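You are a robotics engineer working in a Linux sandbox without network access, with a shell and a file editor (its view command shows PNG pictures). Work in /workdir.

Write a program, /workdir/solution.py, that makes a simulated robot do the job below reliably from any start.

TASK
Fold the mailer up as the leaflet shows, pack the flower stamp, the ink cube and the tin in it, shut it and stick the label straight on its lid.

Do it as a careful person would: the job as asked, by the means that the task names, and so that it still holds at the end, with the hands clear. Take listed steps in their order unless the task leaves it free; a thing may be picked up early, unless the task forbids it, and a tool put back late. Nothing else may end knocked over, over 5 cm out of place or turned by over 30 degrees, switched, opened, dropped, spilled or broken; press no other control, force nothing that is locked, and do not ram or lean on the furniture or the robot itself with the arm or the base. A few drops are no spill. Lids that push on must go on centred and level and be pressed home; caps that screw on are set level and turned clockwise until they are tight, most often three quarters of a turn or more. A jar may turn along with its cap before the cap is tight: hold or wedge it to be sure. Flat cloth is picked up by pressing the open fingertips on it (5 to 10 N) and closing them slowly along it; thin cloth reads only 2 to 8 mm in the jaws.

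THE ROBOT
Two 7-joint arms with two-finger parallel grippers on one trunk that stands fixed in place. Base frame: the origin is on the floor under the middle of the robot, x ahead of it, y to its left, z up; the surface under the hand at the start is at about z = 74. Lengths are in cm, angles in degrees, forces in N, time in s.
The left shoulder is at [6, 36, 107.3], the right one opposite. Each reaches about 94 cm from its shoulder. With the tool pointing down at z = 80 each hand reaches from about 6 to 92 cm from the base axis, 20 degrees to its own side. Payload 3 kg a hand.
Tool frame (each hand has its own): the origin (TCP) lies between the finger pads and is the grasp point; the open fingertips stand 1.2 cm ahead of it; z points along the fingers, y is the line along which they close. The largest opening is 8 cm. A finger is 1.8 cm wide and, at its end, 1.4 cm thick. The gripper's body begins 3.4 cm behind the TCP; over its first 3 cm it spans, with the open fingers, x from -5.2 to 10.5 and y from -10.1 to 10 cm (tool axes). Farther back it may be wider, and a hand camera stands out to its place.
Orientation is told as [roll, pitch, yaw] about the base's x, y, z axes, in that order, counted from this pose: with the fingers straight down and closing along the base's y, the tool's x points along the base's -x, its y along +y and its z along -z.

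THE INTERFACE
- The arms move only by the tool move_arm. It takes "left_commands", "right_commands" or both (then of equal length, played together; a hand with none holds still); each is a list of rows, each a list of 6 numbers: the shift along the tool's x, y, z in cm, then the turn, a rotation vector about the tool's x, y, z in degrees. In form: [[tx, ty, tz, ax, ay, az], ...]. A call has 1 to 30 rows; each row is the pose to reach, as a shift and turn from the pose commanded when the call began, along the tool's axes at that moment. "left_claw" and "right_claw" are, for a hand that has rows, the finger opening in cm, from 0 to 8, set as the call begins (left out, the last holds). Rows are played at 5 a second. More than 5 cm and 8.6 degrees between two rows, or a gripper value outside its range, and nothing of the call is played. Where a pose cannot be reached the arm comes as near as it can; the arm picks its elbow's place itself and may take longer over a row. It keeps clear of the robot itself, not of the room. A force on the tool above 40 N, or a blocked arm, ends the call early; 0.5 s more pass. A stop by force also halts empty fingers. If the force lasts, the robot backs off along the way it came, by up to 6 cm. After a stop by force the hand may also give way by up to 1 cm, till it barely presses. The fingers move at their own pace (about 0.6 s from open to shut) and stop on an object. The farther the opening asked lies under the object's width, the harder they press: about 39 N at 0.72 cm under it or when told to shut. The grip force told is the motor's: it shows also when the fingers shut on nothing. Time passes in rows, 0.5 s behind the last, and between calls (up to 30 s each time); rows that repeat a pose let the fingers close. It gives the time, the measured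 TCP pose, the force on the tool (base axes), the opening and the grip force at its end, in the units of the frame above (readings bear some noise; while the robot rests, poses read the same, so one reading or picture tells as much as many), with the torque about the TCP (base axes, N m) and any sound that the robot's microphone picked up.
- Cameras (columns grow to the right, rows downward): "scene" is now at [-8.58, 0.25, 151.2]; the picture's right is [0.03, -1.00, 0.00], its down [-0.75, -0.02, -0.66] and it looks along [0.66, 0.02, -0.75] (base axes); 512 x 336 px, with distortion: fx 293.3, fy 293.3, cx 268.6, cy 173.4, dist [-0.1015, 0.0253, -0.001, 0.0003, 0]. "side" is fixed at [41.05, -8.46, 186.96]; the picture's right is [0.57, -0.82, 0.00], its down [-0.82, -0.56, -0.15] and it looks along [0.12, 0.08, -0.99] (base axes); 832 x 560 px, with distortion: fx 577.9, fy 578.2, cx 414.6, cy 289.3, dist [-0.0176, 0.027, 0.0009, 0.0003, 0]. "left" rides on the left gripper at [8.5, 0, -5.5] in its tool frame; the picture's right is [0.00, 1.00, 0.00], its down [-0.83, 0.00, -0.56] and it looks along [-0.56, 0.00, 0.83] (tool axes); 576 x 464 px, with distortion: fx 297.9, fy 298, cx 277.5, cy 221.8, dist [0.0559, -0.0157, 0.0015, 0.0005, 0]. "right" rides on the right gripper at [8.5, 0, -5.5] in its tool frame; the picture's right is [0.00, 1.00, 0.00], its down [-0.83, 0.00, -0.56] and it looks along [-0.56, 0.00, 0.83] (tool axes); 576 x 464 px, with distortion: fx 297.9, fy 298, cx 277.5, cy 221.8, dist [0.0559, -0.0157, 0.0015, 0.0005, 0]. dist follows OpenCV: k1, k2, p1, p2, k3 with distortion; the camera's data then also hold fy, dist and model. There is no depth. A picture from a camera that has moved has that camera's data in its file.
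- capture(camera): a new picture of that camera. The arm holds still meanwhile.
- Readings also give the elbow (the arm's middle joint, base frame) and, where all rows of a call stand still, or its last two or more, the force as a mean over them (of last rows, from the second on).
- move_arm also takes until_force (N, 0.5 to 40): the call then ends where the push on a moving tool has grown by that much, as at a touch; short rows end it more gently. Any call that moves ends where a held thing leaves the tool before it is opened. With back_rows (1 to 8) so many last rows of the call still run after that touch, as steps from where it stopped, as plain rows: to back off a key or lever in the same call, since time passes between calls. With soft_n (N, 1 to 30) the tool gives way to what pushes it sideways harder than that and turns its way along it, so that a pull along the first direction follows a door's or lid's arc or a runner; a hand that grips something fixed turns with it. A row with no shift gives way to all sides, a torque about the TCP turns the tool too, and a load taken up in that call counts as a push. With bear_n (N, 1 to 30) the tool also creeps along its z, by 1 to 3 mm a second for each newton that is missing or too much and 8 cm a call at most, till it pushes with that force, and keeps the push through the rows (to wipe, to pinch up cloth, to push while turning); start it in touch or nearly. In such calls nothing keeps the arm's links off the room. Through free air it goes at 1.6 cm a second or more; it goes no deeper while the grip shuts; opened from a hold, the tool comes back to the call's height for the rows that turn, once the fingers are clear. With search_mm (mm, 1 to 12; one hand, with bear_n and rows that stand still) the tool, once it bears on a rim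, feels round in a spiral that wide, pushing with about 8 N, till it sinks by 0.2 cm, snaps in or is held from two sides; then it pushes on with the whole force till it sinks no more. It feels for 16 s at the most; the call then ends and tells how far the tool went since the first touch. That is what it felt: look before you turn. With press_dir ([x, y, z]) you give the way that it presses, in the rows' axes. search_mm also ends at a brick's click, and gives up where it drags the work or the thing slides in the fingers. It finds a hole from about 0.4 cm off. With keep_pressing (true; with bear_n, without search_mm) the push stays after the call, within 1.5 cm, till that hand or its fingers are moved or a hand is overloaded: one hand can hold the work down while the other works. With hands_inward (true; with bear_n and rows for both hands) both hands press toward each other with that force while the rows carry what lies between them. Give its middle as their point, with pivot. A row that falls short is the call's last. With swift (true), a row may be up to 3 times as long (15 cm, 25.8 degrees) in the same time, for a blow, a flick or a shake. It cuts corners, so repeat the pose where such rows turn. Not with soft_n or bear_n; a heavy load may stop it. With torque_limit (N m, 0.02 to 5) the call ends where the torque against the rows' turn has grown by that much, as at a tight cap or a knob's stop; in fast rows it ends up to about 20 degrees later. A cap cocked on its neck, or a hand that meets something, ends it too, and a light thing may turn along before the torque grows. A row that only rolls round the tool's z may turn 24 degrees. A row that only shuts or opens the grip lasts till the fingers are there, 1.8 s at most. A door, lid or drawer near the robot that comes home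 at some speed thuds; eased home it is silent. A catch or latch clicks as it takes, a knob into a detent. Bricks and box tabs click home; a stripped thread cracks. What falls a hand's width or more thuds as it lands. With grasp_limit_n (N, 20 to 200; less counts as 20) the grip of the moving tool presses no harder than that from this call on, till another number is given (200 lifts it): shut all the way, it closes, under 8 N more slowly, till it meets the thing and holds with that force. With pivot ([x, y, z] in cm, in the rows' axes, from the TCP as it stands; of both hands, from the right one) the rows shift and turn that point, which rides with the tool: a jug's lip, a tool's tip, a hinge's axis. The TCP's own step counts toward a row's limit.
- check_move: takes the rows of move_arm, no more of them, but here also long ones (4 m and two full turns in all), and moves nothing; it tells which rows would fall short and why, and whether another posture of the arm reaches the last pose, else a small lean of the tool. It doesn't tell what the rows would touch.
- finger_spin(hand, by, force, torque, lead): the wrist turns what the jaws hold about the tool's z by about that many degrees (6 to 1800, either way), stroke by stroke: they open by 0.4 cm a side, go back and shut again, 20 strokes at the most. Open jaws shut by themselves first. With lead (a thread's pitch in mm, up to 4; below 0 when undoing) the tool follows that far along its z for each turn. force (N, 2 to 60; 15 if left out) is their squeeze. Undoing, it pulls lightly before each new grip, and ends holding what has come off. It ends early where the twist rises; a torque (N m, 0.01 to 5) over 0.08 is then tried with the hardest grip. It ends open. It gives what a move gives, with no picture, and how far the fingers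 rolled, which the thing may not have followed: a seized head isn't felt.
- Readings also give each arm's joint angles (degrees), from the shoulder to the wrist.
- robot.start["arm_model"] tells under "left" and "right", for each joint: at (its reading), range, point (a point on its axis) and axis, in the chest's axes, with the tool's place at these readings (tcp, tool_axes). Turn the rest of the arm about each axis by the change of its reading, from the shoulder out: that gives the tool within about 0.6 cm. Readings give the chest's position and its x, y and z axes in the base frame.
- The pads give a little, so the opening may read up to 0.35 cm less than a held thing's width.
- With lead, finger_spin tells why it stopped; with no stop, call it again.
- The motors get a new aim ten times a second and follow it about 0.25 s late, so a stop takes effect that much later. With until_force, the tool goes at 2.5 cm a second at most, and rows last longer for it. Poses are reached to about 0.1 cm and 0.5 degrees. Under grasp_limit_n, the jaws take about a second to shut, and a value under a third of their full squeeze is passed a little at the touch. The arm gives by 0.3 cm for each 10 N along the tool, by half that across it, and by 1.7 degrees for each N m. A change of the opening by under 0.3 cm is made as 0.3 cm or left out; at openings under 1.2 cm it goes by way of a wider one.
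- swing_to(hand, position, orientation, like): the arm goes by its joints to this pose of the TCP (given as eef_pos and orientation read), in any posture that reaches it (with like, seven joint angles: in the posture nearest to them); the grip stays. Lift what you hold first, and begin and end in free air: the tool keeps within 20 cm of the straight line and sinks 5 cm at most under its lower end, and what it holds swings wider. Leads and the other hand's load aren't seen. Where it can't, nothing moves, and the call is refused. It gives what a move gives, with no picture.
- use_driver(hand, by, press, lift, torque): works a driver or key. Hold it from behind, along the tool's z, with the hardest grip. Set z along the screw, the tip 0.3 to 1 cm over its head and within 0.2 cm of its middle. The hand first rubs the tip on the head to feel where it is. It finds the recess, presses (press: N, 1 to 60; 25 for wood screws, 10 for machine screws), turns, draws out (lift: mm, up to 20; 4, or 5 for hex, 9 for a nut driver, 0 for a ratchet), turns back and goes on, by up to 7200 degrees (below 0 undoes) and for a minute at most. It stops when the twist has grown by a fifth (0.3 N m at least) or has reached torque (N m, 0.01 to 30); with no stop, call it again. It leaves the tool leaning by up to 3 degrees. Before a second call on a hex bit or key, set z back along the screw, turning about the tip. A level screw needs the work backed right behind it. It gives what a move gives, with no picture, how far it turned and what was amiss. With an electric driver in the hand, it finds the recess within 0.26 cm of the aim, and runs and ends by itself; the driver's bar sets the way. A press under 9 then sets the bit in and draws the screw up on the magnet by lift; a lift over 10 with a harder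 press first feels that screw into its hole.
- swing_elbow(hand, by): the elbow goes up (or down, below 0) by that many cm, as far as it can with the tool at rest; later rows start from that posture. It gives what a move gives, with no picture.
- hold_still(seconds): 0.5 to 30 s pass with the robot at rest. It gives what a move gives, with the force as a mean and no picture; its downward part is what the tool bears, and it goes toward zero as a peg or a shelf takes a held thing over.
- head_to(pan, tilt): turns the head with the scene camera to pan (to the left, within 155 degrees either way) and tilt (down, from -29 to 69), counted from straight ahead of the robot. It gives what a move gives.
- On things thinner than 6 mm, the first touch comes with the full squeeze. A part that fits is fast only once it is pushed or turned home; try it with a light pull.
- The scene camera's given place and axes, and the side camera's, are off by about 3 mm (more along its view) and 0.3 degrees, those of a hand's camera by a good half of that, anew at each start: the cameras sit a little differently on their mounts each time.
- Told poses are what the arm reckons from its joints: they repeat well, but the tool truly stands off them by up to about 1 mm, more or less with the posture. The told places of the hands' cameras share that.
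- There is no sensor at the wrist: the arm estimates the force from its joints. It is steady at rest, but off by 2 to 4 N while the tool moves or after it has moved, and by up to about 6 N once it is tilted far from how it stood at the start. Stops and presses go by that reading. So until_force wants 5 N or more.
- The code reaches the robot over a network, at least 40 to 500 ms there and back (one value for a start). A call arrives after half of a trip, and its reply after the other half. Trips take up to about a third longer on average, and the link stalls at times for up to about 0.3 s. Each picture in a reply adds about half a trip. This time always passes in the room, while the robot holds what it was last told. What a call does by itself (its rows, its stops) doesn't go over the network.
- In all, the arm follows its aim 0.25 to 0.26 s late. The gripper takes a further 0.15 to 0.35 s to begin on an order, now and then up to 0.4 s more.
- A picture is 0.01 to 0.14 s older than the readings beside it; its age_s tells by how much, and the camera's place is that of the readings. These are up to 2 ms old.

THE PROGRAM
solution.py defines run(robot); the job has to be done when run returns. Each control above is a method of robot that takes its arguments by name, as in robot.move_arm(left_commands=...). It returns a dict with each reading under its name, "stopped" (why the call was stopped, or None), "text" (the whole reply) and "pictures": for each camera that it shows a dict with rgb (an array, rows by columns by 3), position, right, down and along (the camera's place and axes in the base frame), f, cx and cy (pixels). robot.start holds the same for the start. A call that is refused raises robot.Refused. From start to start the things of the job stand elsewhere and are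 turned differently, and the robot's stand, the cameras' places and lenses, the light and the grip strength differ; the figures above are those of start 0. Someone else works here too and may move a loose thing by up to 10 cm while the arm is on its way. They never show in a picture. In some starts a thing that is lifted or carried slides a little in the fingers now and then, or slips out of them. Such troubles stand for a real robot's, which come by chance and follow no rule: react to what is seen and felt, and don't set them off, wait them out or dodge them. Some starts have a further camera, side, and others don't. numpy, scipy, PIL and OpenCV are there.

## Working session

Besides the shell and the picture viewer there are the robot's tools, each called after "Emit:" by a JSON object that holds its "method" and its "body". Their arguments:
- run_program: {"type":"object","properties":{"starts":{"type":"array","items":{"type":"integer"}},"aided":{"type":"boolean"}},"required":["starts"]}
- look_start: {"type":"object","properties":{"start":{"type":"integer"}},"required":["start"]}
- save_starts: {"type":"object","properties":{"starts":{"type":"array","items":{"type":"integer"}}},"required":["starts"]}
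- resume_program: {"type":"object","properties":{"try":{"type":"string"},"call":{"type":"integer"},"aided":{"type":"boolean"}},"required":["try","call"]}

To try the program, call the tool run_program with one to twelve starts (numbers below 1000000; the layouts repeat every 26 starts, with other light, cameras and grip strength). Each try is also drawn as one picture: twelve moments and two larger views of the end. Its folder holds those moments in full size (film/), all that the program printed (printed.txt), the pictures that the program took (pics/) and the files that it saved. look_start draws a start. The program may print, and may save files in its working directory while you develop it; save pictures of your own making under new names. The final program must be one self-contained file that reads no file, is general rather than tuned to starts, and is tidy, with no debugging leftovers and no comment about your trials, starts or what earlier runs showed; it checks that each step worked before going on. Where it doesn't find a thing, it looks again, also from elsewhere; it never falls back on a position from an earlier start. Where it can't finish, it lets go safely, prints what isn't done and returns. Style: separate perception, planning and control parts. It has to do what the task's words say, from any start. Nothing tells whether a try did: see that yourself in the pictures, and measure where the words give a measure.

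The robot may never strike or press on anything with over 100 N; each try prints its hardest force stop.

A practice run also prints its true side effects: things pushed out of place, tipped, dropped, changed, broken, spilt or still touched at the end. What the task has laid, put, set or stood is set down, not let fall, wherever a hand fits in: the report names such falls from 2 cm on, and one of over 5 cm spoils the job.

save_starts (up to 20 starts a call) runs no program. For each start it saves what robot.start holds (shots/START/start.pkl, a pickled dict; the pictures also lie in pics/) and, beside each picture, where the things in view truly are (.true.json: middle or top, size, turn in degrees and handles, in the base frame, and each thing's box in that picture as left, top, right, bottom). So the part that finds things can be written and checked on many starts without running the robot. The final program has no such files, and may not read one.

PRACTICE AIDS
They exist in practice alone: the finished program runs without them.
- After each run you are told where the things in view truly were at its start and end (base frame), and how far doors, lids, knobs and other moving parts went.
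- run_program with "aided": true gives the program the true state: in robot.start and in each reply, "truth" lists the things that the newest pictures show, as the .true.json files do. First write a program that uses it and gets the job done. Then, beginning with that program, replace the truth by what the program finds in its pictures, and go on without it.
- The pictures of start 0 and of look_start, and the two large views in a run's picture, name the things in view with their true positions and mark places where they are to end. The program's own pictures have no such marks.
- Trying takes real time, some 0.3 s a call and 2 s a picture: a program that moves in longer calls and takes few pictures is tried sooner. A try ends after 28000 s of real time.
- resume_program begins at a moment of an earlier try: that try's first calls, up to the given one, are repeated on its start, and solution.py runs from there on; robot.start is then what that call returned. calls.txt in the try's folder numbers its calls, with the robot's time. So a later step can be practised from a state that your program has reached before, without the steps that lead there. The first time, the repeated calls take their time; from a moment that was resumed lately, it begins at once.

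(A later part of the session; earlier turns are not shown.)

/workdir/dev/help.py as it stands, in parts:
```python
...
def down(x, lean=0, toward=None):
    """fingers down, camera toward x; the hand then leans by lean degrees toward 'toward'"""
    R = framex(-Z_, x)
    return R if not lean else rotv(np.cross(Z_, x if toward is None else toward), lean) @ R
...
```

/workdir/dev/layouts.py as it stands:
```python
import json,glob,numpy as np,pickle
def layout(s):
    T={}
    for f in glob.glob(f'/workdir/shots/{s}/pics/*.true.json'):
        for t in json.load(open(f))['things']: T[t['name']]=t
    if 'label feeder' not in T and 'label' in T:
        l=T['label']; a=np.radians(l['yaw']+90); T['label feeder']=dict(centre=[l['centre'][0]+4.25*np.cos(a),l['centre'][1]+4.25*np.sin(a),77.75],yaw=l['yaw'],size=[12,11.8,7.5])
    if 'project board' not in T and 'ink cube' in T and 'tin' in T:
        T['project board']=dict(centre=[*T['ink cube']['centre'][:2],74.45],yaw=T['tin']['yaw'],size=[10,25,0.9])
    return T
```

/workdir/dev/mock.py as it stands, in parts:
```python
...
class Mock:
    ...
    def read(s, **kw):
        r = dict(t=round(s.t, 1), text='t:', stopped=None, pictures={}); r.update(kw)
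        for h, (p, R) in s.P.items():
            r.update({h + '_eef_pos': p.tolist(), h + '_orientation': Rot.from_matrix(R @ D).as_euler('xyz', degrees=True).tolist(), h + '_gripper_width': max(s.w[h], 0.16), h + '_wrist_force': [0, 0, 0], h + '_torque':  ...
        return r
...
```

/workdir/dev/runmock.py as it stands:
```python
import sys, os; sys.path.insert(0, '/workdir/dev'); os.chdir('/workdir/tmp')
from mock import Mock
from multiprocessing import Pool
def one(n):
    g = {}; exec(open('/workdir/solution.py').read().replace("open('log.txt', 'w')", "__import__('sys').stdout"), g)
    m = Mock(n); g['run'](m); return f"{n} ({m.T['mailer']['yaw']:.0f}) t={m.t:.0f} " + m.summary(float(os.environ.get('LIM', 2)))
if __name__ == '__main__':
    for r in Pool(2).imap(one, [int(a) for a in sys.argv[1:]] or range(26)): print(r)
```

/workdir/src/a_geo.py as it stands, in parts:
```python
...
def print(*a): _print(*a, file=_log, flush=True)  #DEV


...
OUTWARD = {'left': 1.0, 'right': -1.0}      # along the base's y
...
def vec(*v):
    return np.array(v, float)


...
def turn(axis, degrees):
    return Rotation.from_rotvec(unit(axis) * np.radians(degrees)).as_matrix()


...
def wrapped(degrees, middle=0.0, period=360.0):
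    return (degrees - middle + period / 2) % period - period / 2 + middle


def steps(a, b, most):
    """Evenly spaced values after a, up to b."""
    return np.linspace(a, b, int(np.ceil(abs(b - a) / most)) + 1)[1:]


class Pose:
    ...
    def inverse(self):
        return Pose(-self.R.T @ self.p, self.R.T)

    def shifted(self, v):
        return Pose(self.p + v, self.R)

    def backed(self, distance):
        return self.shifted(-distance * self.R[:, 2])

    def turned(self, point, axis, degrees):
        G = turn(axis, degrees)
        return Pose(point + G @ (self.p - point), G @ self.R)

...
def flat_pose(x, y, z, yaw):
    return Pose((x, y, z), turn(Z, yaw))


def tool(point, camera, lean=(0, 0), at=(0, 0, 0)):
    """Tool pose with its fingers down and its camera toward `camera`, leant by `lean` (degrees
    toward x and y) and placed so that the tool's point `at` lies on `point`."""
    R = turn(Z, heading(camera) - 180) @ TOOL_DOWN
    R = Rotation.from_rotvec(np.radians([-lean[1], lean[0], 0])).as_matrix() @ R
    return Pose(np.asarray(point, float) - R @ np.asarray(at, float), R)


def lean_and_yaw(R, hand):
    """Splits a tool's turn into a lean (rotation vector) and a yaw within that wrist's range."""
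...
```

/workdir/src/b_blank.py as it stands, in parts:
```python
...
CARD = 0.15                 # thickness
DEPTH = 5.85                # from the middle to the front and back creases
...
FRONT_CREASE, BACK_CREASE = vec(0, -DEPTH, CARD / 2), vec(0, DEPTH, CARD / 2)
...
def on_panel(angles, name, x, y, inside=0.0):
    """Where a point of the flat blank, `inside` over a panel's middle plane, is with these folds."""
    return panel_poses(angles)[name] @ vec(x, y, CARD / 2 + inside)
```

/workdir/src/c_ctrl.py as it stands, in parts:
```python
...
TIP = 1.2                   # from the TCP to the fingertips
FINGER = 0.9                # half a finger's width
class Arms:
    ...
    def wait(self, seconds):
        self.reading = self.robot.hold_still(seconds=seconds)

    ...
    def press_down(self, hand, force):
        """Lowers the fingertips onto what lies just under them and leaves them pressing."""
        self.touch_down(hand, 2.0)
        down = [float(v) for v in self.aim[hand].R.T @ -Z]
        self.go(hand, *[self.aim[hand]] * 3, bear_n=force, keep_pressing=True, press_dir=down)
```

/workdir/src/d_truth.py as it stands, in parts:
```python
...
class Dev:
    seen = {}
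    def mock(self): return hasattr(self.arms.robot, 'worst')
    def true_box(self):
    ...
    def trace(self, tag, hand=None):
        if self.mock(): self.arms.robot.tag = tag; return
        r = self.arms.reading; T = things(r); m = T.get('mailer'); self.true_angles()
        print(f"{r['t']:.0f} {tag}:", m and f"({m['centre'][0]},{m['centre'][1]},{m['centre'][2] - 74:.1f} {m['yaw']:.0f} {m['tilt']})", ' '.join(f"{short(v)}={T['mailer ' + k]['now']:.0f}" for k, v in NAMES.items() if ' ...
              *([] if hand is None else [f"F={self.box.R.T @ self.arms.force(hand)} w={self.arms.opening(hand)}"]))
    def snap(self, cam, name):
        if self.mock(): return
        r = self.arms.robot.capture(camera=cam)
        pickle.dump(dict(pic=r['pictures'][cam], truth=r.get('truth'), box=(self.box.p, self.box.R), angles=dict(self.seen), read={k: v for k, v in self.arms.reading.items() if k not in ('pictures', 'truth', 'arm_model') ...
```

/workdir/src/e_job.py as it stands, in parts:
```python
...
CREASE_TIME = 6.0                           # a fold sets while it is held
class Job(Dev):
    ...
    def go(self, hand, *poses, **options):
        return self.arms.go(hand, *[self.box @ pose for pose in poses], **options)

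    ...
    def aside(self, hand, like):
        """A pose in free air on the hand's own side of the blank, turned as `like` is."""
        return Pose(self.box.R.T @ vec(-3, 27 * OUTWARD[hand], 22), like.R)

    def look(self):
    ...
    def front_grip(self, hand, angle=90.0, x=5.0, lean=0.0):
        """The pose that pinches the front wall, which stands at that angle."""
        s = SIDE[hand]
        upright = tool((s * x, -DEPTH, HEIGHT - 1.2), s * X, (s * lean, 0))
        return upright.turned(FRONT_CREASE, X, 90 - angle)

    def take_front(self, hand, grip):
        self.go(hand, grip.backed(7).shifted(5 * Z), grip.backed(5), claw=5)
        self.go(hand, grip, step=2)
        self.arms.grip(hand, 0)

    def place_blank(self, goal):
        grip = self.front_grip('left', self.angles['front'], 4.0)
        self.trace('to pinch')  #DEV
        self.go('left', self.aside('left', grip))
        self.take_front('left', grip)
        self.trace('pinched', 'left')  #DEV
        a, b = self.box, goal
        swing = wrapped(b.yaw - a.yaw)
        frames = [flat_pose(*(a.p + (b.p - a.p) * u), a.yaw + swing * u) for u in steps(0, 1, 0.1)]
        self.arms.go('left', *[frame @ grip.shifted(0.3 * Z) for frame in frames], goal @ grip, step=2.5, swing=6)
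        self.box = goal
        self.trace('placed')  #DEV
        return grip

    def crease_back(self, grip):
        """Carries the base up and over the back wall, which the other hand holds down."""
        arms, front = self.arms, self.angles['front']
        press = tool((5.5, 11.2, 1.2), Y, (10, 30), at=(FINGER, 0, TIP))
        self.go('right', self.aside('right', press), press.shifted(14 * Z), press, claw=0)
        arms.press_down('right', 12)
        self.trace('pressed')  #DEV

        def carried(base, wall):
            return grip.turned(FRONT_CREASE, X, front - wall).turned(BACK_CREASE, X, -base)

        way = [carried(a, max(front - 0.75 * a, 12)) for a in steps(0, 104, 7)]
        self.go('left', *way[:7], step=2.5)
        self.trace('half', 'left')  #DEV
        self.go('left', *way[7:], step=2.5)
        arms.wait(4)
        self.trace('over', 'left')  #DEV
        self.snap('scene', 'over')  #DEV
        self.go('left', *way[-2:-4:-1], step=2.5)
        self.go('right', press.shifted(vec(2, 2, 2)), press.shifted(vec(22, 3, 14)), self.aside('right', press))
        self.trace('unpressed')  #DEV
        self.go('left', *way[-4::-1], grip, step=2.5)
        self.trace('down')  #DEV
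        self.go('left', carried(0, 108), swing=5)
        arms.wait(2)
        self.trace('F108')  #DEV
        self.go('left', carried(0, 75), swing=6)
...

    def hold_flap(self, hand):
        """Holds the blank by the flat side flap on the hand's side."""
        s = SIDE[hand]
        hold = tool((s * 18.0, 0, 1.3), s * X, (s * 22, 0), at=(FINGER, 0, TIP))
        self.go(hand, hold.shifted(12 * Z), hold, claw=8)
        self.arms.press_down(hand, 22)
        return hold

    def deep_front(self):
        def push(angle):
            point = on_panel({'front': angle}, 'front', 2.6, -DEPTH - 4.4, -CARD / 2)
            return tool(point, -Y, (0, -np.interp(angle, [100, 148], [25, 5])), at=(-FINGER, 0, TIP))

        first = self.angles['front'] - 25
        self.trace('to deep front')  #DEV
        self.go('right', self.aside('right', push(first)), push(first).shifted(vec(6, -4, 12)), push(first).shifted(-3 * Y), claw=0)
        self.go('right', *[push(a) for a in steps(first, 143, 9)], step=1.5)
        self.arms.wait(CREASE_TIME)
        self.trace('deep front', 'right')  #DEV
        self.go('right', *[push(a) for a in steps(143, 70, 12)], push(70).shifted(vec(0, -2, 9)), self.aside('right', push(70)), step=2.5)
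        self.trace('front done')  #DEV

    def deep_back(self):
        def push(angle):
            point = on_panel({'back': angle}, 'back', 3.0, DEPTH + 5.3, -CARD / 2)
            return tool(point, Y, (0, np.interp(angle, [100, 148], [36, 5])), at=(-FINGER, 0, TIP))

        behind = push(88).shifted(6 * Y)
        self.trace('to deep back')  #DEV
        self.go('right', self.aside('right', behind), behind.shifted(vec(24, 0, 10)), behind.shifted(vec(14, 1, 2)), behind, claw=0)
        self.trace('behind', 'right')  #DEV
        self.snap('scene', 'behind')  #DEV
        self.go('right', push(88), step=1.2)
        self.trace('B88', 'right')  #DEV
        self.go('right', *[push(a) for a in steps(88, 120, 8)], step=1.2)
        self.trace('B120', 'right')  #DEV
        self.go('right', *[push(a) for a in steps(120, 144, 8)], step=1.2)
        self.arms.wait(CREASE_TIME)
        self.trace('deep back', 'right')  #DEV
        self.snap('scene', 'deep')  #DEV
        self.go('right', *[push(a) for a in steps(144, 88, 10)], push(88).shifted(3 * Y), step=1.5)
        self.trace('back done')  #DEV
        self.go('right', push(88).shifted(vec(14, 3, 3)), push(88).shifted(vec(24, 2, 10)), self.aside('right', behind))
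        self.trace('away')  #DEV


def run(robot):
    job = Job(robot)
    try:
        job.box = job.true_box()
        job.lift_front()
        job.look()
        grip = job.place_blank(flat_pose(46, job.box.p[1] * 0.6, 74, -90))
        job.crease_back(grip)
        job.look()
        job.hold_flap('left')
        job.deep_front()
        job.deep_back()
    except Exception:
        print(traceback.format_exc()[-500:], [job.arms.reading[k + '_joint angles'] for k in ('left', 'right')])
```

View /workdir/start0/pics/000_scene.png

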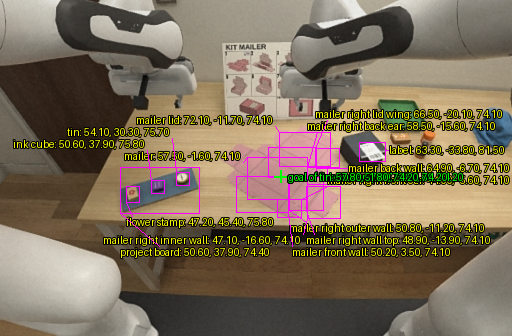

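View /workdir/tmp/leaf.png

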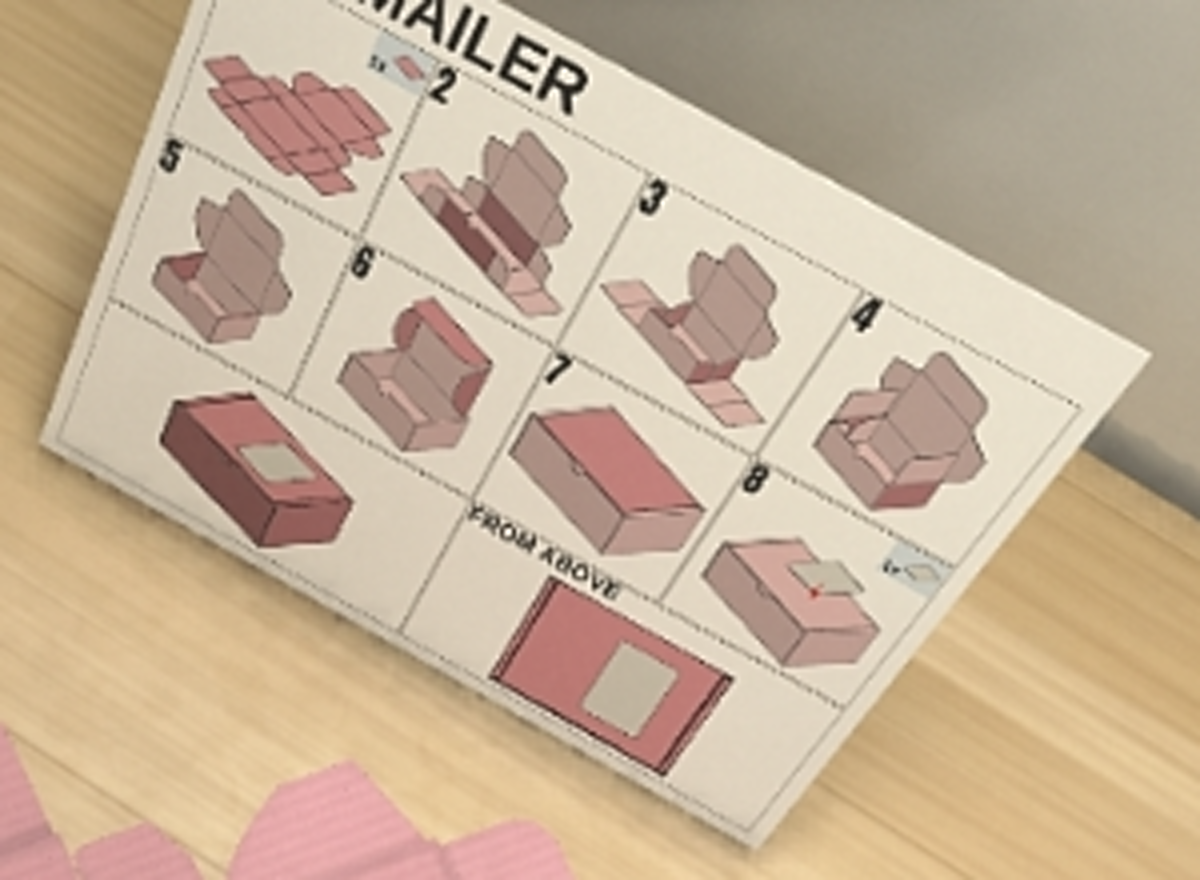

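```bash
cd /workdir && python3 - <<'E'
import json
d=json.load(open('start0/pics/000_scene.json')); print(d)
import glob
f=glob.glob('shots/0/pics/*scene*.true.json')[0]
d=json.load(open(f))
print(d.keys())
for t in d['things']: print(t)
E
ls runs; cat runs/016*/printed.txt | head -30
```

```text
{'position': [-8.58, 0.25, 151.2], 'right': [0.0324, -0.9995, 0.0], 'down': [-0.7498, -0.0243, -0.6612], 'along': [0.6609, 0.0214, -0.7502], 'f': 293.3, 'cx': 268.6, 'cy': 173.4, 'fy': 293.3, 'dist': [-0.1015, 0.0253, -0.001, 0.0003, 0], 'model': 'radial', 'age_s': 0.052}
dict_keys(['time_s', 'things'])
{'name': 'mailer', 'centre': [57.5, -1.6, 74.1], 'size': [17.1, 11.7, 0.2], 'yaw': -125.0, 'tilt': 0, 'foot_top_z': [74.0, 74.2], 'box': [247, 157, 307, 199]}
{'name': 'flower stamp', 'centre': [47.2, 45.4, 75.8], 'size': [5.0, 3.2, 1.8], 'yaw': 29.0, 'tilt': 0, 'foot_top_z': [74.9, 76.7], 'box': [126, 186, 139, 202]}
{'name': 'mailer inside', 'top': [57.8, -1.8, 74.2], 'size': [13.2, 9.1], 'yaw': -125.0}
{'name': 'ink cube', 'centre': [50.6, 37.9, 75.8], 'size': [3.4, 3.4, 1.8], 'yaw': 19.0, 'tilt': 0, 'foot_top_z': [74.9, 76.7], 'box': [151, 180, 164, 193]}
{'name': 'tin', 'centre': [54.1, 30.3, 75.7], 'size': [4.4, 4.4, 1.7], 'yaw': 25.0, 'tilt': 0, 'foot_top_z': [74.9, 76.6], 'box': [176, 172, 189, 185]}
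{'name': 'label', 'centre': [63.3, -33.8, 81.5], 'size': [5.6, 8.0, 0.0], 'yaw': -69.0, 'tilt': 0, 'foot_top_z': [81.4, 81.6], 'box': [359, 142, 385, 161]}
{'name': 'mailer right outer wall', 'centre': [50.8, -11.2, 74.1], 'moves': 'turns', 'axis': [-0.82, 0.57, 0.0], 'pivot': [52.6, -8.6, 74.1], 'now': -0.0, 'shut_open': [90.0, 0.0], 'box': [289, 177, 323, 210]}
{'name': 'mailer right back ear', 'centre': [58.5, -15.6, 74.1], 'handles': [[57.0, -17.1, 74.1]], 'moves': 'turns', 'axis': [-0.82, 0.57, 0.0], 'pivot': [60.1, -13.6, 74.1], 'now': 0.0, 'shut_open': [90.0, 0.0], 'box': [307, 167, 327, 184]}
{'name': 'mailer right wall top', 'centre': [48.9, -13.9, 74.1], 'moves': 'turns', 'axis': [-0.82, 0.57, 0.0], 'pivot': [49.1, -13.7, 74.1], 'now': 0.0, 'shut_open': [90.0, 0.0], 'box': [306, 186, 323, 210]}
{'name': 'mailer right inner wall', 'centre': [47.1, -16.6, 74.1], 'handles': [[45.8, -18.5, 74.1]], 'moves': 'turns', 'axis': [-0.82, 0.57, 0.0], 'pivot': [48.8, -14.1, 74.1], 'now': 0.0, 'shut_open': [90.0, 0.0], 'box': [307, 186, 340, 218]}
{'name': 'mailer back wall', 'centre': [64.9, -6.7, 74.1], 'moves': 'turns', 'axis': [-0.57, -0.82, 0.0], 'pivot': [62.3, -4.9, 74.1], 'now': -0.0, 'shut_open': [90.0, 0.0], 'box': [268, 147, 316, 177]}
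{'name': 'mailer right front ear', 'centre': [44.0, -5.6, 74.1], 'handles': [[43.2, -7.5, 74.1]], 'moves': 'turns', 'axis': [-0.82, 0.57, 0.0], 'pivot': [45.3, -3.3, 74.1], 'now': -0.0, 'shut_open': [90.0, 0.0], 'box': [277, 199, 301, 217]}
{'name': 'mailer right lid wing', 'centre': [66.5, -20.1, 74.1], 'handles': [[66.2, -22.7, 74.1]], 'moves': 'turns', 'axis': [-0.82, 0.57, 0.0], 'pivot': [67.6, -18.1, 74.1], 'now': 0.0, 'shut_open': [90.0, 0.0], 'box': [315, 148, 339, 167]}
{'name': 'project board', 'centre': [50.6, 37.9, 74.4], 'size': [10.0, 25.0, 0.9], 'yaw': 25.0, 'tilt': 0, 'foot_top_z': [74.0, 74.9], 'box': [120, 167, 199, 213]}
{'name': 'mailer front wall', 'centre': [50.2, 3.5, 74.1], 'moves': 'turns', 'axis': [0.57, 0.82, 0.0], 'pivot': [52.7, 1.7, 74.1], 'now': 0.0, 'shut_open': [90.0, 0.0], 'box': [236, 176, 288, 212]}
{'name': 'mailer lid', 'centre': [72.1, -11.7, 74.1], 'moves': 'turns', 'axis': [-0.57, -0.82, 0.0], 'pivot': [67.4, -8.5, 74.1], 'now': 0.0, 'shut_open': [90.0, 0.0], 'box': [279, 132, 330, 166]}
003_start4
004_start4
005_start4
006_start4
007_start4
008_start5
009_start5
010_start5
011_start19
011_start4
012_start23
012_start4
012_start6
013_start20
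013_start5
014_start20
015_start20
016_start20
```

```bash
cd /workdir && python3 - <<'E'
import sys; sys.path.insert(0,'dev')
from layouts import layout
import numpy as np, pickle
for s in range(26):
    T=layout(s); S=pickle.load(open(f'shots/{s}/start.pkl','rb'))
    f=lambda n:(f"({T[n]['centre'][0]:5.1f},{T[n]['centre'][1]:5.1f},{T[n]['yaw']:5.0f})" if n in T else ' '*19)
    oth=[f"{n}({t['centre'][0]:.0f},{t['centre'][1]:.0f})" for n,t in T.items() if 'centre' in t and not n.startswith(('mailer','label','project','tin','ink','flower'))]
    print(f"{s:2d} M{f('mailer')} B{f('project board')} Fd{f('label feeder')} L{f('label')}", 'side' if 'side' in S['pictures'] else '', *oth[:3])
print(S['arm_model']['left']['range'])
E
```

```text
 0 M( 57.5, -1.6, -125) B( 50.6, 37.9,   25) Fd( 67.3,-32.3,  -69) L( 63.3,-33.8,  -69) side
 1 M( 60.8, -3.3,  -19) B( 59.9, 41.8,   34) Fd( 64.0,-28.0,  -90) L( 59.7,-28.0,  -90) side
 2 M( 51.3,  3.3,  -80) B( 52.7, 35.0,  116) Fd( 65.5,-32.4,  -73) L( 61.3,-33.6,  -73) side
 3 M( 59.7, -8.3, -177) B( 54.2, 20.8,   47) Fd( 64.0,-48.0,  -90) L( 59.7,-48.0,  -90) side
 4 M( 54.6, -9.7,  -95) B( 58.8, 27.0,  152) Fd( 66.6,-39.2,  -98) L( 62.4,-38.6,  -98) side
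 5 M( 54.8,-21.4,  -13) B( 55.4, 19.2, -115) Fd( 63.8,-47.6,  -66) L( 59.8,-49.3,  -66) side
 6 M( 49.6,  0.3,  -91) B( 57.2, 39.7, -142) Fd( 67.1,-25.3,  -63) L( 63.3,-27.2,  -63) side
 7 M( 40.9,  0.2, -105) B( 48.0, 36.3,   42) Fd( 51.7,-31.5, -107) L( 47.6,-30.3, -107) side
 8 M( 49.5, -3.4,  -72) B( 49.3, 24.0,   95) Fd( 62.4,-37.7,  -94) L( 58.1,-37.4,  -94) side
 9 M( 43.2,  7.6,  -64) B( 43.8, 32.5,  -77) Fd( 57.0,-28.2,  -84) L( 52.8,-28.7,  -84) side
10 M( 54.7,  5.3,  -77) B( 64.0, 37.0,  -91) Fd( 70.0,-28.3, -113) L( 66.1,-26.6, -113) side
11 M( 43.7, -7.0, -127) B( 61.0, 19.5,  106) Fd( 57.5,-47.9,  -68) L( 53.5,-49.6,  -68) side
12 M( 49.5,  3.7,  138) B( 60.3, 27.5,   60) Fd( 56.7,-32.6,  -59) L( 53.0,-34.8,  -59) side
13 M( 44.7, 11.9, -105) B( 46.0, 42.7,   77) Fd( 58.1,-22.9, -111) L( 54.0,-21.4, -111) side
14 M( 44.8, -5.2,  -59) B( 47.0, 29.4,  110) Fd( 55.4,-38.1, -110) L( 51.3,-36.6, -110) side
15 M( 50.8, -3.1,  -69) B( 70.3, 32.4,  -31) Fd( 68.9,-32.7,  -74) L( 64.8,-33.9,  -74) side
16 M( 41.3,  7.2, -102) B( 43.8, 42.6,  -12) Fd( 49.2,-23.6,  -67) L( 45.3,-25.3,  -67) side
17 M( 56.3, 11.9, -147) B( 66.4, 42.0,  132) Fd( 69.3,-27.2, -105) L( 65.2,-26.1, -105) side
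18 M( 47.8,  5.1,  -96) B( 57.2, 34.0,  123) Fd( 63.2,-26.6,  -71) L( 59.1,-28.0,  -71) side
19 M( 41.1, -3.2,  -81) B( 39.5, 27.9, -109) Fd( 48.9,-34.6,  -74) L( 44.8,-35.8,  -74) side
20 M( 44.2, -1.1,  -26) B( 50.9, 37.6,  127) Fd( 59.3,-31.9, -114) L( 55.4,-30.2, -114) side leaflet(89,-4)
21 M( 49.6, -4.2, -116) B( 63.6, 28.7,  -84) Fd( 60.0,-32.7, -108) L( 56.0,-31.4, -108) side
22 M( 56.2, -0.7, -118) B( 56.2, 22.2,   86) Fd( 75.7,-37.6,  -57) L( 72.1,-39.9,  -57) side
23 M( 40.3,  1.4,  -90) B( 43.1, 41.7, -163) Fd( 53.0,-23.1, -106) L( 48.9,-21.9, -106) side
24 M( 54.4,-13.2,  -32) B( 43.7, 22.2, -179) Fd( 61.4,-42.5, -120) L( 57.7,-40.4, -120) side
25 M( 50.1, -3.6,  -84) B( 52.3, 32.8,  -62) Fd( 59.5,-37.5,  -76) L( 55.3,-38.5,  -76) side
[[-164.0, 164.0], [-99.0, 99.0], [-164.0, 164.0], [6.0, 174.0], [-164.0, 164.0], [-33.0, 179.0], [-209.0, 119.0]]
```

```bash
cd /workdir && python3 - <<'E'
import re
s=open('src/e_job.py').read()
s=s.replace('''        return Pose(self.box.R.T @ vec(-3, 27 * OUTWARD[hand], 22), like.R)
''','''        camera = turn(Z, lean_and_yaw(self.box.R @ like.R, hand)[1]) @ -X
        place = vec(np.clip(self.box.p[0], 48, 56), self.box.p[1] + 29 * OUTWARD[hand], self.box.p[2] + 22)
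        return self.box.inverse() @ tool(place, camera)
''')
s=s.replace("press = tool((5.5, 11.2, 1.2), Y, (10, 30), at=(FINGER, 0, TIP))","press = tool((9.6, 11.0, 1.5), Y, (14, 28), at=(FINGER, 0, TIP))")
s=s.replace("flat_pose(46, job.box.p[1] * 0.6, 74, -90)","flat_pose(np.clip(job.box.p[0], 44, 50), job.box.p[1], 74, -90)")
open('src/e_job.py','w').write(s)
E
./build; time OMP_NUM_THREADS=1 python3 dev/runmock.py 4 6 23 20
```

```text
4 (-95) t=131 placed:r.feeder 1.1; half:arms 1.8; over:arms 1.9; over:r.feeder -0.8; free:l.board 0.0; to deep front:r.reach -0.8; to deep front:r.j4 0.0; to deep front:arms -0.4; deep front:arms 0.4; to deep back:r.feeder 1.6
6 (-91) t=137 placed:r.feeder -1.6; over:r.feeder -2.1; to deep front:r.reach -5.4; to deep front:r.j7 0.0; deep front:r.reach -0.9; deep front:r.j7 0.0; to deep back:r.feeder 0.8; back done:r.feeder 0.6
23 (-90) t=137 front over:r.reach 0.8; front over:r.j1 0.0; placed:r.feeder -2.2; placed:r.j7 1.6; over:r.feeder -1.9; free:l.board 0.0; to deep front:r.reach -8.3; to deep front:r.j7 0.0; deep front:r.reach -4.1; deep front:r.j7 0.0; to deep back:r.feeder 1.0; back done:r.feeder 0.2
20 (-26) t=134 let go:r.reach 1.5; let go:r.j6 0.0; front over:r.reach 1.6; front over:r.j6 0.0; placed:r.feeder 1.2; over:r.feeder -0.8; free:l.board 0.0; to deep front:r.reach -9.5; to deep front:r.j4 0.8; to deep front:r.j7 0.0; deep front:r.reach -5.3; deep front:r.j7 0.0; to deep back:r.feeder 2.0
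real	0m5.652s
user	0m10.344s
sys	0m0.151s
```

```bash
cd /workdir && python3 - <<'E'
s=open('src/e_job.py').read()
a=s.index("    def place_blank"); b=s.index("    def hold_flap")
s=s[:a]+'''    def place_blank(self, goal):
        grip = self.front_grip('right', self.angles['front'], 4.5, 14)
        self.trace('to pinch')  #DEV
        self.go('right', self.aside('right', grip))
        self.take_front('right', grip)
        self.trace('pinched', 'right')  #DEV
        a, b = self.box, goal
        swing = wrapped(b.yaw - a.yaw)
        frames = [flat_pose(*(a.p + (b.p - a.p) * u), a.yaw + swing * u) for u in steps(0, 1, 0.1)]
        self.arms.go('right', *[frame @ grip.shifted(0.3 * Z) for frame in frames], goal @ grip, step=2.5, swing=6)
        self.box = goal
        self.trace('placed')  #DEV
        return grip

    def crease_back(self, grip):
        """Carries the base up and over the back wall, which the other hand holds down."""
        arms, front = self.arms, self.angles['front']
        press = tool((-9.0, 11.0, 1.3), Y, (-3, 28), at=(FINGER, 0, TIP))
        self.go('left', self.aside('left', press), press.shifted(14 * Z), press, claw=0)
        arms.press_down('left', 12)
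        self.trace('pressed')  #DEV

        def carried(base, wall):
            return grip.turned(FRONT_CREASE, X, front - wall).turned(BACK_CREASE, X, -base)

        way = [carried(a, max(front - 0.75 * a, 12)) for a in steps(0, 104, 7)]
        self.go('right', *way[:7], step=2.5)
        self.trace('half', 'right')  #DEV
        self.go('right', *way[7:], step=2.5)
        arms.wait(4)
        self.trace('over', 'right')  #DEV
        self.snap('scene', 'over')  #DEV
        self.go('right', *way[-2:-4:-1], step=2.5)
        self.go('left', press.shifted(vec(-2, 2, 3)), press.shifted(vec(-18, 3, 14)), self.aside('left', press))
        self.trace('unpressed')  #DEV
        self.go('right', *way[-4::-1], grip, step=2.5)
        self.trace('down')  #DEV
        arms.grip('right', 5)
        self.trace('open')  #DEV
        self.go('right', grip.backed(5), grip.backed(5).shifted(vec(3, 0, 5)))
        self.trace('free')  #DEV

'''+s[b:]
a=s.index("    def deep_front"); b=s.index("    def deep_back")
s=s[:a]+'''    def deep_front(self):
        def push(angle):
            point = on_panel({'front': angle}, 'front', 4.0, -DEPTH - 5.0, -CARD / 2)
            return tool(point, X, (10, 0), at=(0, side * 5.4, TIP))

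        side = np.sign(tool((0, 0, 0), X).R[1, 1])
        start = push(90).shifted(-5.5 * Y)
        self.trace('to deep front')  #DEV
        self.go('right', start.shifted(7 * Z), start, claw=8)
        self.go('right', push(90), *[push(a) for a in steps(90, 143, 9)], step=1.5)
        self.arms.wait(CREASE_TIME)
        self.trace('deep front', 'right')  #DEV
        self.go('right', *[push(a) for a in steps(143, 90, 12)], push(90).shifted(-2 * Y), start.shifted(9 * Z), step=2.5)
        self.trace('front done')  #DEV

'''+s[b:]
s=s.replace("behind.shifted(vec(24, 0, 10)), behind.shifted(vec(14, 1, 2)), behind,","behind.shifted(vec(24, 0, 12)), behind.shifted(vec(20, 1, 5)), behind.shifted(vec(2, 1, 4)), behind,")
s=s.replace("push(88).shifted(vec(14, 3, 3)), push(88).shifted(vec(24, 2, 10))","push(88).shifted(vec(2, 3, 4)), push(88).shifted(vec(20, 3, 5)), push(88).shifted(vec(24, 2, 12))")
open('src/e_job.py','w').write(s)
E
./build; time OMP_NUM_THREADS=1 python3 dev/runmock.py 4 6 23 20 25 2
```

```text
4 (-95) t=119 pinched:r.j6 0.8; free:l.board 0.0; to deep back:r.feeder 1.8; back done:r.feeder 1.8
6 (-91) t=114 half:arms 1.6; over:arms 1.6; to deep back:r.feeder 1.6; back done:r.feeder 1.6
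23 (-90) t=115 front over:r.reach 0.8; front over:r.j1 0.0; to pinch:r.reach 1.9; to pinch:r.j1 0.0; half:arms 1.5; over:arms 1.5; free:l.board 0.0; to deep back:r.feeder 1.6; back done:r.feeder 1.6
20 (-26) t=114 let go:r.reach 1.5; let go:r.j6 0.0; front over:r.reach 1.6; front over:r.j6 0.0; pinched:r.j6 1.3; half:arms 1.8; over:arms 1.8; unpressed:r.j6 1.6; down:r.j6 1.6; open:r.j4 1.9; free:l.board 0.0; to deep front:r.j4 1.9; to deep back:r.feeder 1.8
25 (-84) t=114 free:l.board 0.1
2 (-80) t=114 half:arms 1.2; over:arms 1.2; free:l.board 0.0
real	0m7.439s
user	0m13.882s
sys	0m0.128s
```

Emit:
{"method": "run_program", "body": {"starts": [25,6], "aided": true}}

```text
start 25: the program ran to its end; ended at 0 s after 0 calls; force stops 0; side effects: none; picture: runs/017_start25/film.png
truly, at the start (base frame, cm): mailer middle [50.1, -3.6, 74.1], turned -84.0 degrees; flower stamp middle [59.6, 36.7, 75.8], turned -58.0 degrees; mailer inside top [50.5, -3.5, 74.2], turned -84.0 degrees; ink cube middle [52.3, 32.8, 75.8], turned -68.0 degrees; tin middle [44.9, 29.0, 75.7], turned -62.0 degrees; label middle [55.3, -38.5, 81.5], turned -76.0 degrees; mailer right back ear middle [60.1, -13.5, 74.1], turned to 0.0 degrees (shut 90.0, open 0.0); mailer right lid wing middle [69.0, -11.6, 74.1], turned to 0.0 degrees (shut 90.0, open 0.0); label feeder middle [59.5, -37.5, 77.7], turned -76.0 degrees; mailer right inner wall middle [52.1, -21.8, 74.1], turned to 0.0 degrees (shut 90.0, open 0.0); mailer right wall top middle [51.8, -18.5, 74.1], turned to 0.0 degrees (shut 90.0, open 0.0); mailer right outer wall middle [51.4, -15.2, 74.1], turned to -0.0 degrees (shut 90.0, open 0.0); mailer back wall middle [59.0, -2.6, 74.1], turned to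 -0.0 degrees (shut 90.0, open 0.0); mailer lid middle [67.8, -1.6, 74.1], turned to -0.0 degrees (shut 90.0, open 0.0); project board middle [52.3, 32.8, 74.4], turned -62.0 degrees; mailer left inner wall middle [48.1, 14.6, 74.1], turned to 0.0 degrees (shut 90.0, open 0.0)
truly, at the end (base frame, cm): mailer middle [50.1, -3.6, 74.1], turned -84.0 degrees; flower stamp middle [59.6, 36.7, 75.8], turned -58.0 degrees; mailer inside top [50.5, -3.5, 74.2], turned -84.0 degrees; ink cube middle [52.3, 32.8, 75.8], turned -68.0 degrees; tin middle [44.9, 29.0, 75.7], turned -62.0 degrees; label middle [55.3, -38.5, 81.5], turned -76.0 degrees; mailer right back ear middle [60.1, -13.5, 74.1], turned to 0.0 degrees (shut 90.0, open 0.0); mailer right lid wing middle [69.0, -11.6, 74.1], turned to 0.0 degrees (shut 90.0, open 0.0); label feeder middle [59.5, -37.5, 77.7], turned -76.0 degrees; mailer right inner wall middle [52.1, -21.8, 74.1], turned to 0.0 degrees (shut 90.0, open 0.0); mailer right wall top middle [51.8, -18.5, 74.1], turned to 0.0 degrees (shut 90.0, open 0.0); mailer right outer wall middle [51.4, -15.2, 74.1], turned to -0.0 degrees (shut 90.0, open 0.0); mailer back wall middle [59.0, -2.6, 74.1], turned to -0.0 degrees (shut 90.0, open 0.0); mailer lid middle [67.8, -1.6, 74.1], turned to -0.0 degrees (shut 90.0, open 0.0); project board middle [52.3, 32.8, 74.4], turned -62.0 degrees; mailer left inner wall middle [48.1, 14.6, 74.1], turned to 0.0 degrees (shut 90.0, open 0.0)
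truly, parts that move: mailer right back ear turns from 90 (shut) to 0 (open) degrees: 0 at the start, 0 to 0 on the way, 0 at the end; mailer right lid wing turns from 90 (shut) to 0 (open) degrees: 0 at the start, 0 to 0 on the way, 0 at the end; mailer right inner wall turns from 90 (shut) to 0 (open) degrees: 0 at the start, 0 to 0 on the way, 0 at the end; mailer right wall top turns from 90 (shut) to 0 (open) degrees: 0 at the start, 0 to 0 on the way, 0 at the end; mailer right outer wall turns from 90 (shut) to 0 (open) degrees: -0 at the start, -0 to -0 on the way, -0 at the end; mailer back wall turns from 90 (shut) to 0 (open) degrees: -0 at the start, -0 to -0 on the way, -0 at the end; mailer lid turns from 90 (shut) to 0 (open) degrees: -0 at the start, -0 to -0 on the way, -0 at the end; mailer left inner wall turns from 90 (shut) to 0 (open) degrees: 0 at the start, 0 to 0 on the way, 0 at the end

start 6: the program ran to its end; ended at 0 s after 0 calls; force stops 0; side effects: none; picture: runs/017_start6/film.png
truly, at the start (base frame, cm): mailer middle [49.6, 0.3, 74.1], turned -91.0 degrees; flower stamp middle [62.3, 33.1, 75.8], turned -138.0 degrees; mailer inside top [50.0, 0.3, 74.2], turned -91.0 degrees; ink cube middle [57.2, 39.7, 75.8], turned -148.0 degrees; tin middle [52.1, 46.2, 75.7], turned -142.0 degrees; label middle [63.3, -27.2, 81.5], turned -63.0 degrees; mailer front wall middle [40.7, 0.5, 74.1], turned to 0.0 degrees (shut 90.0, open 0.0); mailer right front ear middle [40.7, -10.5, 74.1], turned to -0.0 degrees (shut 90.0, open 0.0); mailer right outer wall middle [49.4, -11.4, 74.1], turned to -0.0 degrees (shut 90.0, open 0.0); mailer right wall top middle [49.4, -14.7, 74.1], turned to 0.0 degrees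 (shut 90.0, open 0.0); project board middle [57.2, 39.7, 74.4], turned -142.0 degrees; mailer right inner wall middle [49.3, -18.0, 74.1], turned to 0.0 degrees (shut 90.0, open 0.0); mailer left front ear middle [41.0, 11.4, 74.1], turned to -0.0 degrees (shut 90.0, open 0.0); mailer right back ear middle [58.2, -10.7, 74.1], turned to 0.0 degrees (shut 90.0, open 0.0); mailer back wall middle [58.6, 0.2, 74.1], turned to -0.0 degrees (shut 90.0, open 0.0); mailer left outer wall middle [49.8, 12.0, 74.1], turned to -0.0 degrees (shut 90.0, open 0.0)
truly, at the end (base frame, cm): mailer middle [49.6, 0.3, 74.1], turned -91.0 degrees; flower stamp middle [62.3, 33.1, 75.8], turned -138.0 degrees; mailer inside top [50.0, 0.3, 74.2], turned -91.0 degrees; ink cube middle [57.2, 39.7, 75.8], turned -148.0 degrees; tin middle [52.1, 46.2, 75.7], turned -142.0 degrees; label middle [63.3, -27.2, 81.5], turned -63.0 degrees; mailer front wall middle [40.7, 0.5, 74.1], turned to 0.0 degrees (shut 90.0, open 0.0); mailer right front ear middle [40.7, -10.5, 74.1], turned to -0.0 degrees (shut 90.0, open 0.0); mailer right outer wall middle [49.4, -11.4, 74.1], turned to -0.0 degrees (shut 90.0, open 0.0); mailer right wall top middle [49.4, -14.7, 74.1], turned to 0.0 degrees (shut 90.0, open 0.0); project board middle [57.2, 39.7, 74.4], turned -142.0 degrees; mailer right inner wall middle [49.3, -18.0, 74.1], turned to 0.0 degrees (shut 90.0, open 0.0); mailer left front ear middle [41.0, 11.4, 74.1], turned to -0.0 degrees (shut 90.0, open 0.0); mailer right back ear middle [58.2, -10.7, 74.1], turned to 0.0 degrees (shut 90.0, open 0.0); mailer back wall middle [58.6, 0.2, 74.1], turned to -0.0 degrees (shut 90.0, open 0.0); mailer left outer wall middle [49.8, 12.0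, 74.1], turned to -0.0 degrees (shut 90.0, open 0.0)
truly, parts that move: mailer front wall turns from 90 (shut) to 0 (open) degrees: 0 at the start, 0 to 0 on the way, 0 at the end; mailer right front ear turns from 90 (shut) to 0 (open) degrees: -0 at the start, -0 to -0 on the way, -0 at the end; mailer right outer wall turns from 90 (shut) to 0 (open) degrees: -0 at the start, -0 to -0 on the way, -0 at the end; mailer right wall top turns from 90 (shut) to 0 (open) degrees: 0 at the start, 0 to 0 on the way, 0 at the end; mailer right inner wall turns from 90 (shut) to 0 (open) degrees: 0 at the start, 0 to 0 on the way, 0 at the end; mailer left front ear turns from 90 (shut) to 0 (open) degrees: -0 at the start, -0 to -0 on the way, -0 at the end; mailer right back ear turns from 90 (shut) to 0 (open) degrees: 0 at the start, 0 to 0 on the way, 0 at the end; mailer back wall turns from 90 (shut) to 0 (open) degrees: -0 at the start, -0 to -0 on the way, -0 at the end
```

```bash
cd /workdir && ./L 1
```

```text
/workdir/runs/017_start6 03:01:42
Traceback (most recent call last):
  File "solution.py", line 462, in run
    job.box = job.true_box()
              ~~~~~~~~~~~~^^
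  File "solution.py", line 270, in true_box
    m = self.arms.robot.T['mailer'] if self.mock() else things(self.arms.reading)['mailer']
        ~~~~~~~~~~~~~~~~~^^^^^^^^^^
TypeError: 'function' object is not subscriptable
 [[-3.2, -19.5, 1.8, 139.5, 0.7, 60.0, -1.9], [36.1, -12.3, 5.7, 135.7, 1.4, 56.6, 40.8]]
```

```bash
cd /workdir && sed -i "s/return hasattr(self.arms.robot, 'worst')/return type(self.arms.robot).__name__ == 'Mock'/" src/d_truth.py && ./build
```

```text
(no output)
```

Emit:
{"method": "run_program", "body": {"starts": [25], "aided": true}}

```text
start 25: the program ran to its end; ended at 17 s after 6 calls; force stops 1, the hardest at 40 N; side effects: kit box is still touched; picture: runs/018_start25/film.png
truly, at the start (base frame, cm): mailer middle [50.1, -3.6, 74.1], turned -84.0 degrees; flower stamp middle [59.6, 36.7, 75.8], turned -58.0 degrees; mailer inside top [50.5, -3.5, 74.2], turned -84.0 degrees; ink cube middle [52.3, 32.8, 75.8], turned -68.0 degrees; tin middle [44.9, 29.0, 75.7], turned -62.0 degrees; label middle [55.3, -38.5, 81.5], turned -76.0 degrees; mailer right back ear middle [60.1, -13.5, 74.1], turned to 0.0 degrees (shut 90.0, open 0.0); mailer right lid wing middle [69.0, -11.6, 74.1], turned to 0.0 degrees (shut 90.0, open 0.0); label feeder middle [59.5, -37.5, 77.7], turned -76.0 degrees; mailer right inner wall middle [52.1, -21.8, 74.1], turned to 0.0 degrees (shut 90.0, open 0.0); mailer right wall top middle [51.8, -18.5, 74.1], turned to 0.0 degrees (shut 90.0, open 0.0); mailer right outer wall middle [51.4, -15.2, 74.1], turned to -0.0 degrees (shut 90.0, open 0.0); mailer back wall middle [59.0, -2.6, 74.1], turned to -0.0 degrees (shut 90.0, open 0.0); mailer lid middle [67.8, -1.6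, 74.1], turned to -0.0 degrees (shut 90.0, open 0.0); project board middle [52.3, 32.8, 74.4], turned -62.0 degrees; mailer left inner wall middle [48.1, 14.6, 74.1], turned to 0.0 degrees (shut 90.0, open 0.0)
truly, at the end (base frame, cm): mailer middle [50.1, -3.6, 74.1], turned -84.0 degrees; flower stamp middle [59.6, 36.7, 75.8], turned -58.0 degrees; mailer inside top [50.5, -3.6, 74.2], turned -84.0 degrees; ink cube middle [52.3, 32.8, 75.8], turned -68.0 degrees; tin middle [44.9, 29.0, 75.7], turned -62.0 degrees; label middle [55.3, -38.5, 81.5], turned -76.0 degrees; mailer front wall middle [41.3, -4.6, 74.1], turned to 0.0 degrees (shut 90.0, open 0.0); mailer back wall middle [59.0, -2.6, 74.1], turned to 0.0 degrees (shut 90.0, open 0.0); mailer right front ear middle [42.6, -15.5, 74.1], turned to 0.0 degrees (shut 90.0, open 0.0); mailer right outer wall middle [51.4, -15.2, 74.1], turned to 0.0 degrees (shut 90.0, open 0.0); mailer right back ear middle [60.1, -13.5, 74.1], turned to 0.0 degrees (shut 90.0, open 0.0); mailer right wall top middle [51.8, -18.5, 74.1], turned to -0.0 degrees (shut 90.0, open 0.0); mailer left front ear middle [40.2, 6.3, 74.1], turned to -0.0 degrees (shut 90.0, open 0.0); mailer left outer wall middle [48.8, 8.0, 74.1], turned to 0.0 degrees (shut 90.0, open 0.0); mailer left back ear middle [57.6, 8.2, 74.1], turned to 0.0 degrees (shut 90.0, open 0.0); mailer lid middle [67.8, -1.6, 74.1], turned to 0.0 degrees (shut 90.0, open 0.0)
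truly, parts that move: mailer right back ear turns from 90 (shut) to 0 (open) degrees: 0 at the start, 0 to 0 on the way, 0 at the end; mailer right lid wing turns from 90 (shut) to 0 (open) degrees: 0 at the start, 0 to 0 on the way, 0 at the end; mailer right inner wall turns from 90 (shut) to 0 (open) degrees: 0 at the start, 0 to 0 on the way, -0 at the end; mailer right wall top turns from 90 (shut) to 0 (open) degrees: 0 at the start, 0 to 0 on the way, -0 at the end; mailer right outer wall turns from 90 (shut) to 0 (open) degrees: -0 at the start, -0 to -0 on the way, 0 at the end; mailer back wall turns from 90 (shut) to 0 (open) degrees: -0 at the start, -0 to -0 on the way, 0 at the end; mailer lid turns from 90 (shut) to 0 (open) degrees: -0 at the start, -0 to -0 on the way, 0 at the end; mailer left inner wall turns from 90 (shut) to 0 (open) degrees: 0 at the start, 0 to 0 on the way, 0 at the end
```

```bash
cd /workdir && ./L 1
```

```text
/workdir/runs/018_start25 03:03:44
0 to front: (50.1,-3.6,0.1 -84 0) 
   >> 16.5 ['stopped in row 6 (right hand): the force on the tool passed its limit at 40 N (the readings are from after the stop); the commanded pose is now the measured one']
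py", line 235, in go
    return self.move({hand: list(poses)}, None if claw is None else {hand: claw}, **options)
           ~~~~~~~~~^^^^^^^^^^^^^^^^^^^^^^^^^^^^^^^^^^^^^^^^^^^^^^^^^^^^^^^^^^^^^^^^^^^^^^^^
  File "solution.py", line 211, in move
    if self._play(rows[first:first + 30], claws or {}, options):
       ~~~~~~~~~~^^^^^^^^^^^^^^^^^^^^^^^^^^^^^^^^^^^^^^^^^^^^^^
  File "solution.py", line 231, in _play
    raise Trouble('a move was cut short')
<run_path>.Trouble: a move was cut short
 [[33.1, 49.7, 1.5, 91.2, 32.5, 59.6, -161.5], [28.4, 24.1, 8.8, 148.4, -25.2, 8.5, 55.2]]
```

```bash
cd /workdir && cat runs/018_start25/calls.txt | cut -c1-200; cat dev/help.py; grep -n "until_force" dev/*.py | cut -c1-260
```

```text
1 5.4 s move_arm
2 8.2 s move_arm
3 10.1 s move_arm
4 11.3 s move_arm
5 14.8 s move_arm
6 16.5 s move_arm
X_, Y_, Z_ = np.eye(3)
class Job(Bot):
    def fix(s):
        s.c, s.M = mframe(s)
    def W(s, p, R=None): return s.c + s.M @ np.array(p, float), (None if R is None else s.M @ R)
    def mgo(s, h, ways, claw=None, **kw): return s.via(h, [s.W(*w) for w in ways], claw, **kw)
    def local(s, h):
        p, R = s.pose(h); return s.M.T @ (p - s.c), s.M.T @ R
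    def touch(s, h, depth=1.6):
        s.by(h, [0, 0, -depth], step=0.25, until_force=6)
        return s.pose(h)[0][2] - 74
    def hold(s, h, x, y, R, claw=8, force=15, high=12):
        s.mgo(h, [((x, y, high), R), ((x, y, 2.4), R)], claw); s.touch(h, 2)
        s.play({h: [s.cmd[h]] * 3}, bear_n=force, keep_pressing=True, press_dir=[float(v) for v in s.cmd[h][1].T @ -Z_])
    def slide(s, h, x, y, yaw, at=(0, 0)):
        s.fix(); R = down(-Y_)
        s.mgo(h, [((*at, 15), R), ((*at, 2.4), R)], 8); s.touch(h)
        s.play({h: [s.cmd[h]] * 2}, bear_n=8)
        p, A = s.cmd[h]; G = Rz(yaw) @ s.M.T
        s.go(h, np.array([x, y, 74]) + G @ (p - s.c), G @ A, step=1.5, turn=5, bear_n=8); s.note('slid')
        s.by(h, [0, 0, 10]); s.fix(); st(s, 'slid')
def down(x, lean=0, toward=None):
    """fingers down, camera toward x; the hand then leans by lean degrees toward 'toward'"""
    R = framex(-Z_, x)
    return R if not lean else rotv(np.cross(Z_, x if toward is None else toward), lean) @ R
def tipped(point, R, at=(-0.9, 0, 1.2)):
    """pose that puts the tool point 'at' on point"""
    return np.array(point, float) - R @ np.array(at, float), R
def about(pose, point, axis, deg):
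    G = rotv(axis, deg); return np.array(point, float) + G @ (pose[0] - np.array(point, float)), G @ pose[1]
def ft(b, h, tag=''):
    l = b.last; print(f"   {tag} {h[0]} p={b.local(h)[0]} F={b.M.T @ np.array(l[h+'_wrist_force'])} T={b.M.T @ np.array(l[h+'_torque'])} w={l[h+'_gripper_width']} g={l[h+'_finger_force']} t={l['t']}")
dev/e2.py:7:    b.go('left', W(-2, 4, 0.5), step=0.25, until_force=6); b.note('touchL')
dev/e2.py:9:    b.go('right', W(-4, -13.5, 0.5), step=0.2, until_force=6); b.note('touchR')
dev/help.py:10:        s.by(h, [0, 0, -depth], step=0.25, until_force=6)
dev/mock.py:38:    def move_arm(s, until_force=None, **kw):
dev/mock.py:46:                if until_force and low < 74.05:
dev/mock.py:51:        return s.read(stopped='touch', text='t: as was asked') if until_force else s.read()
```

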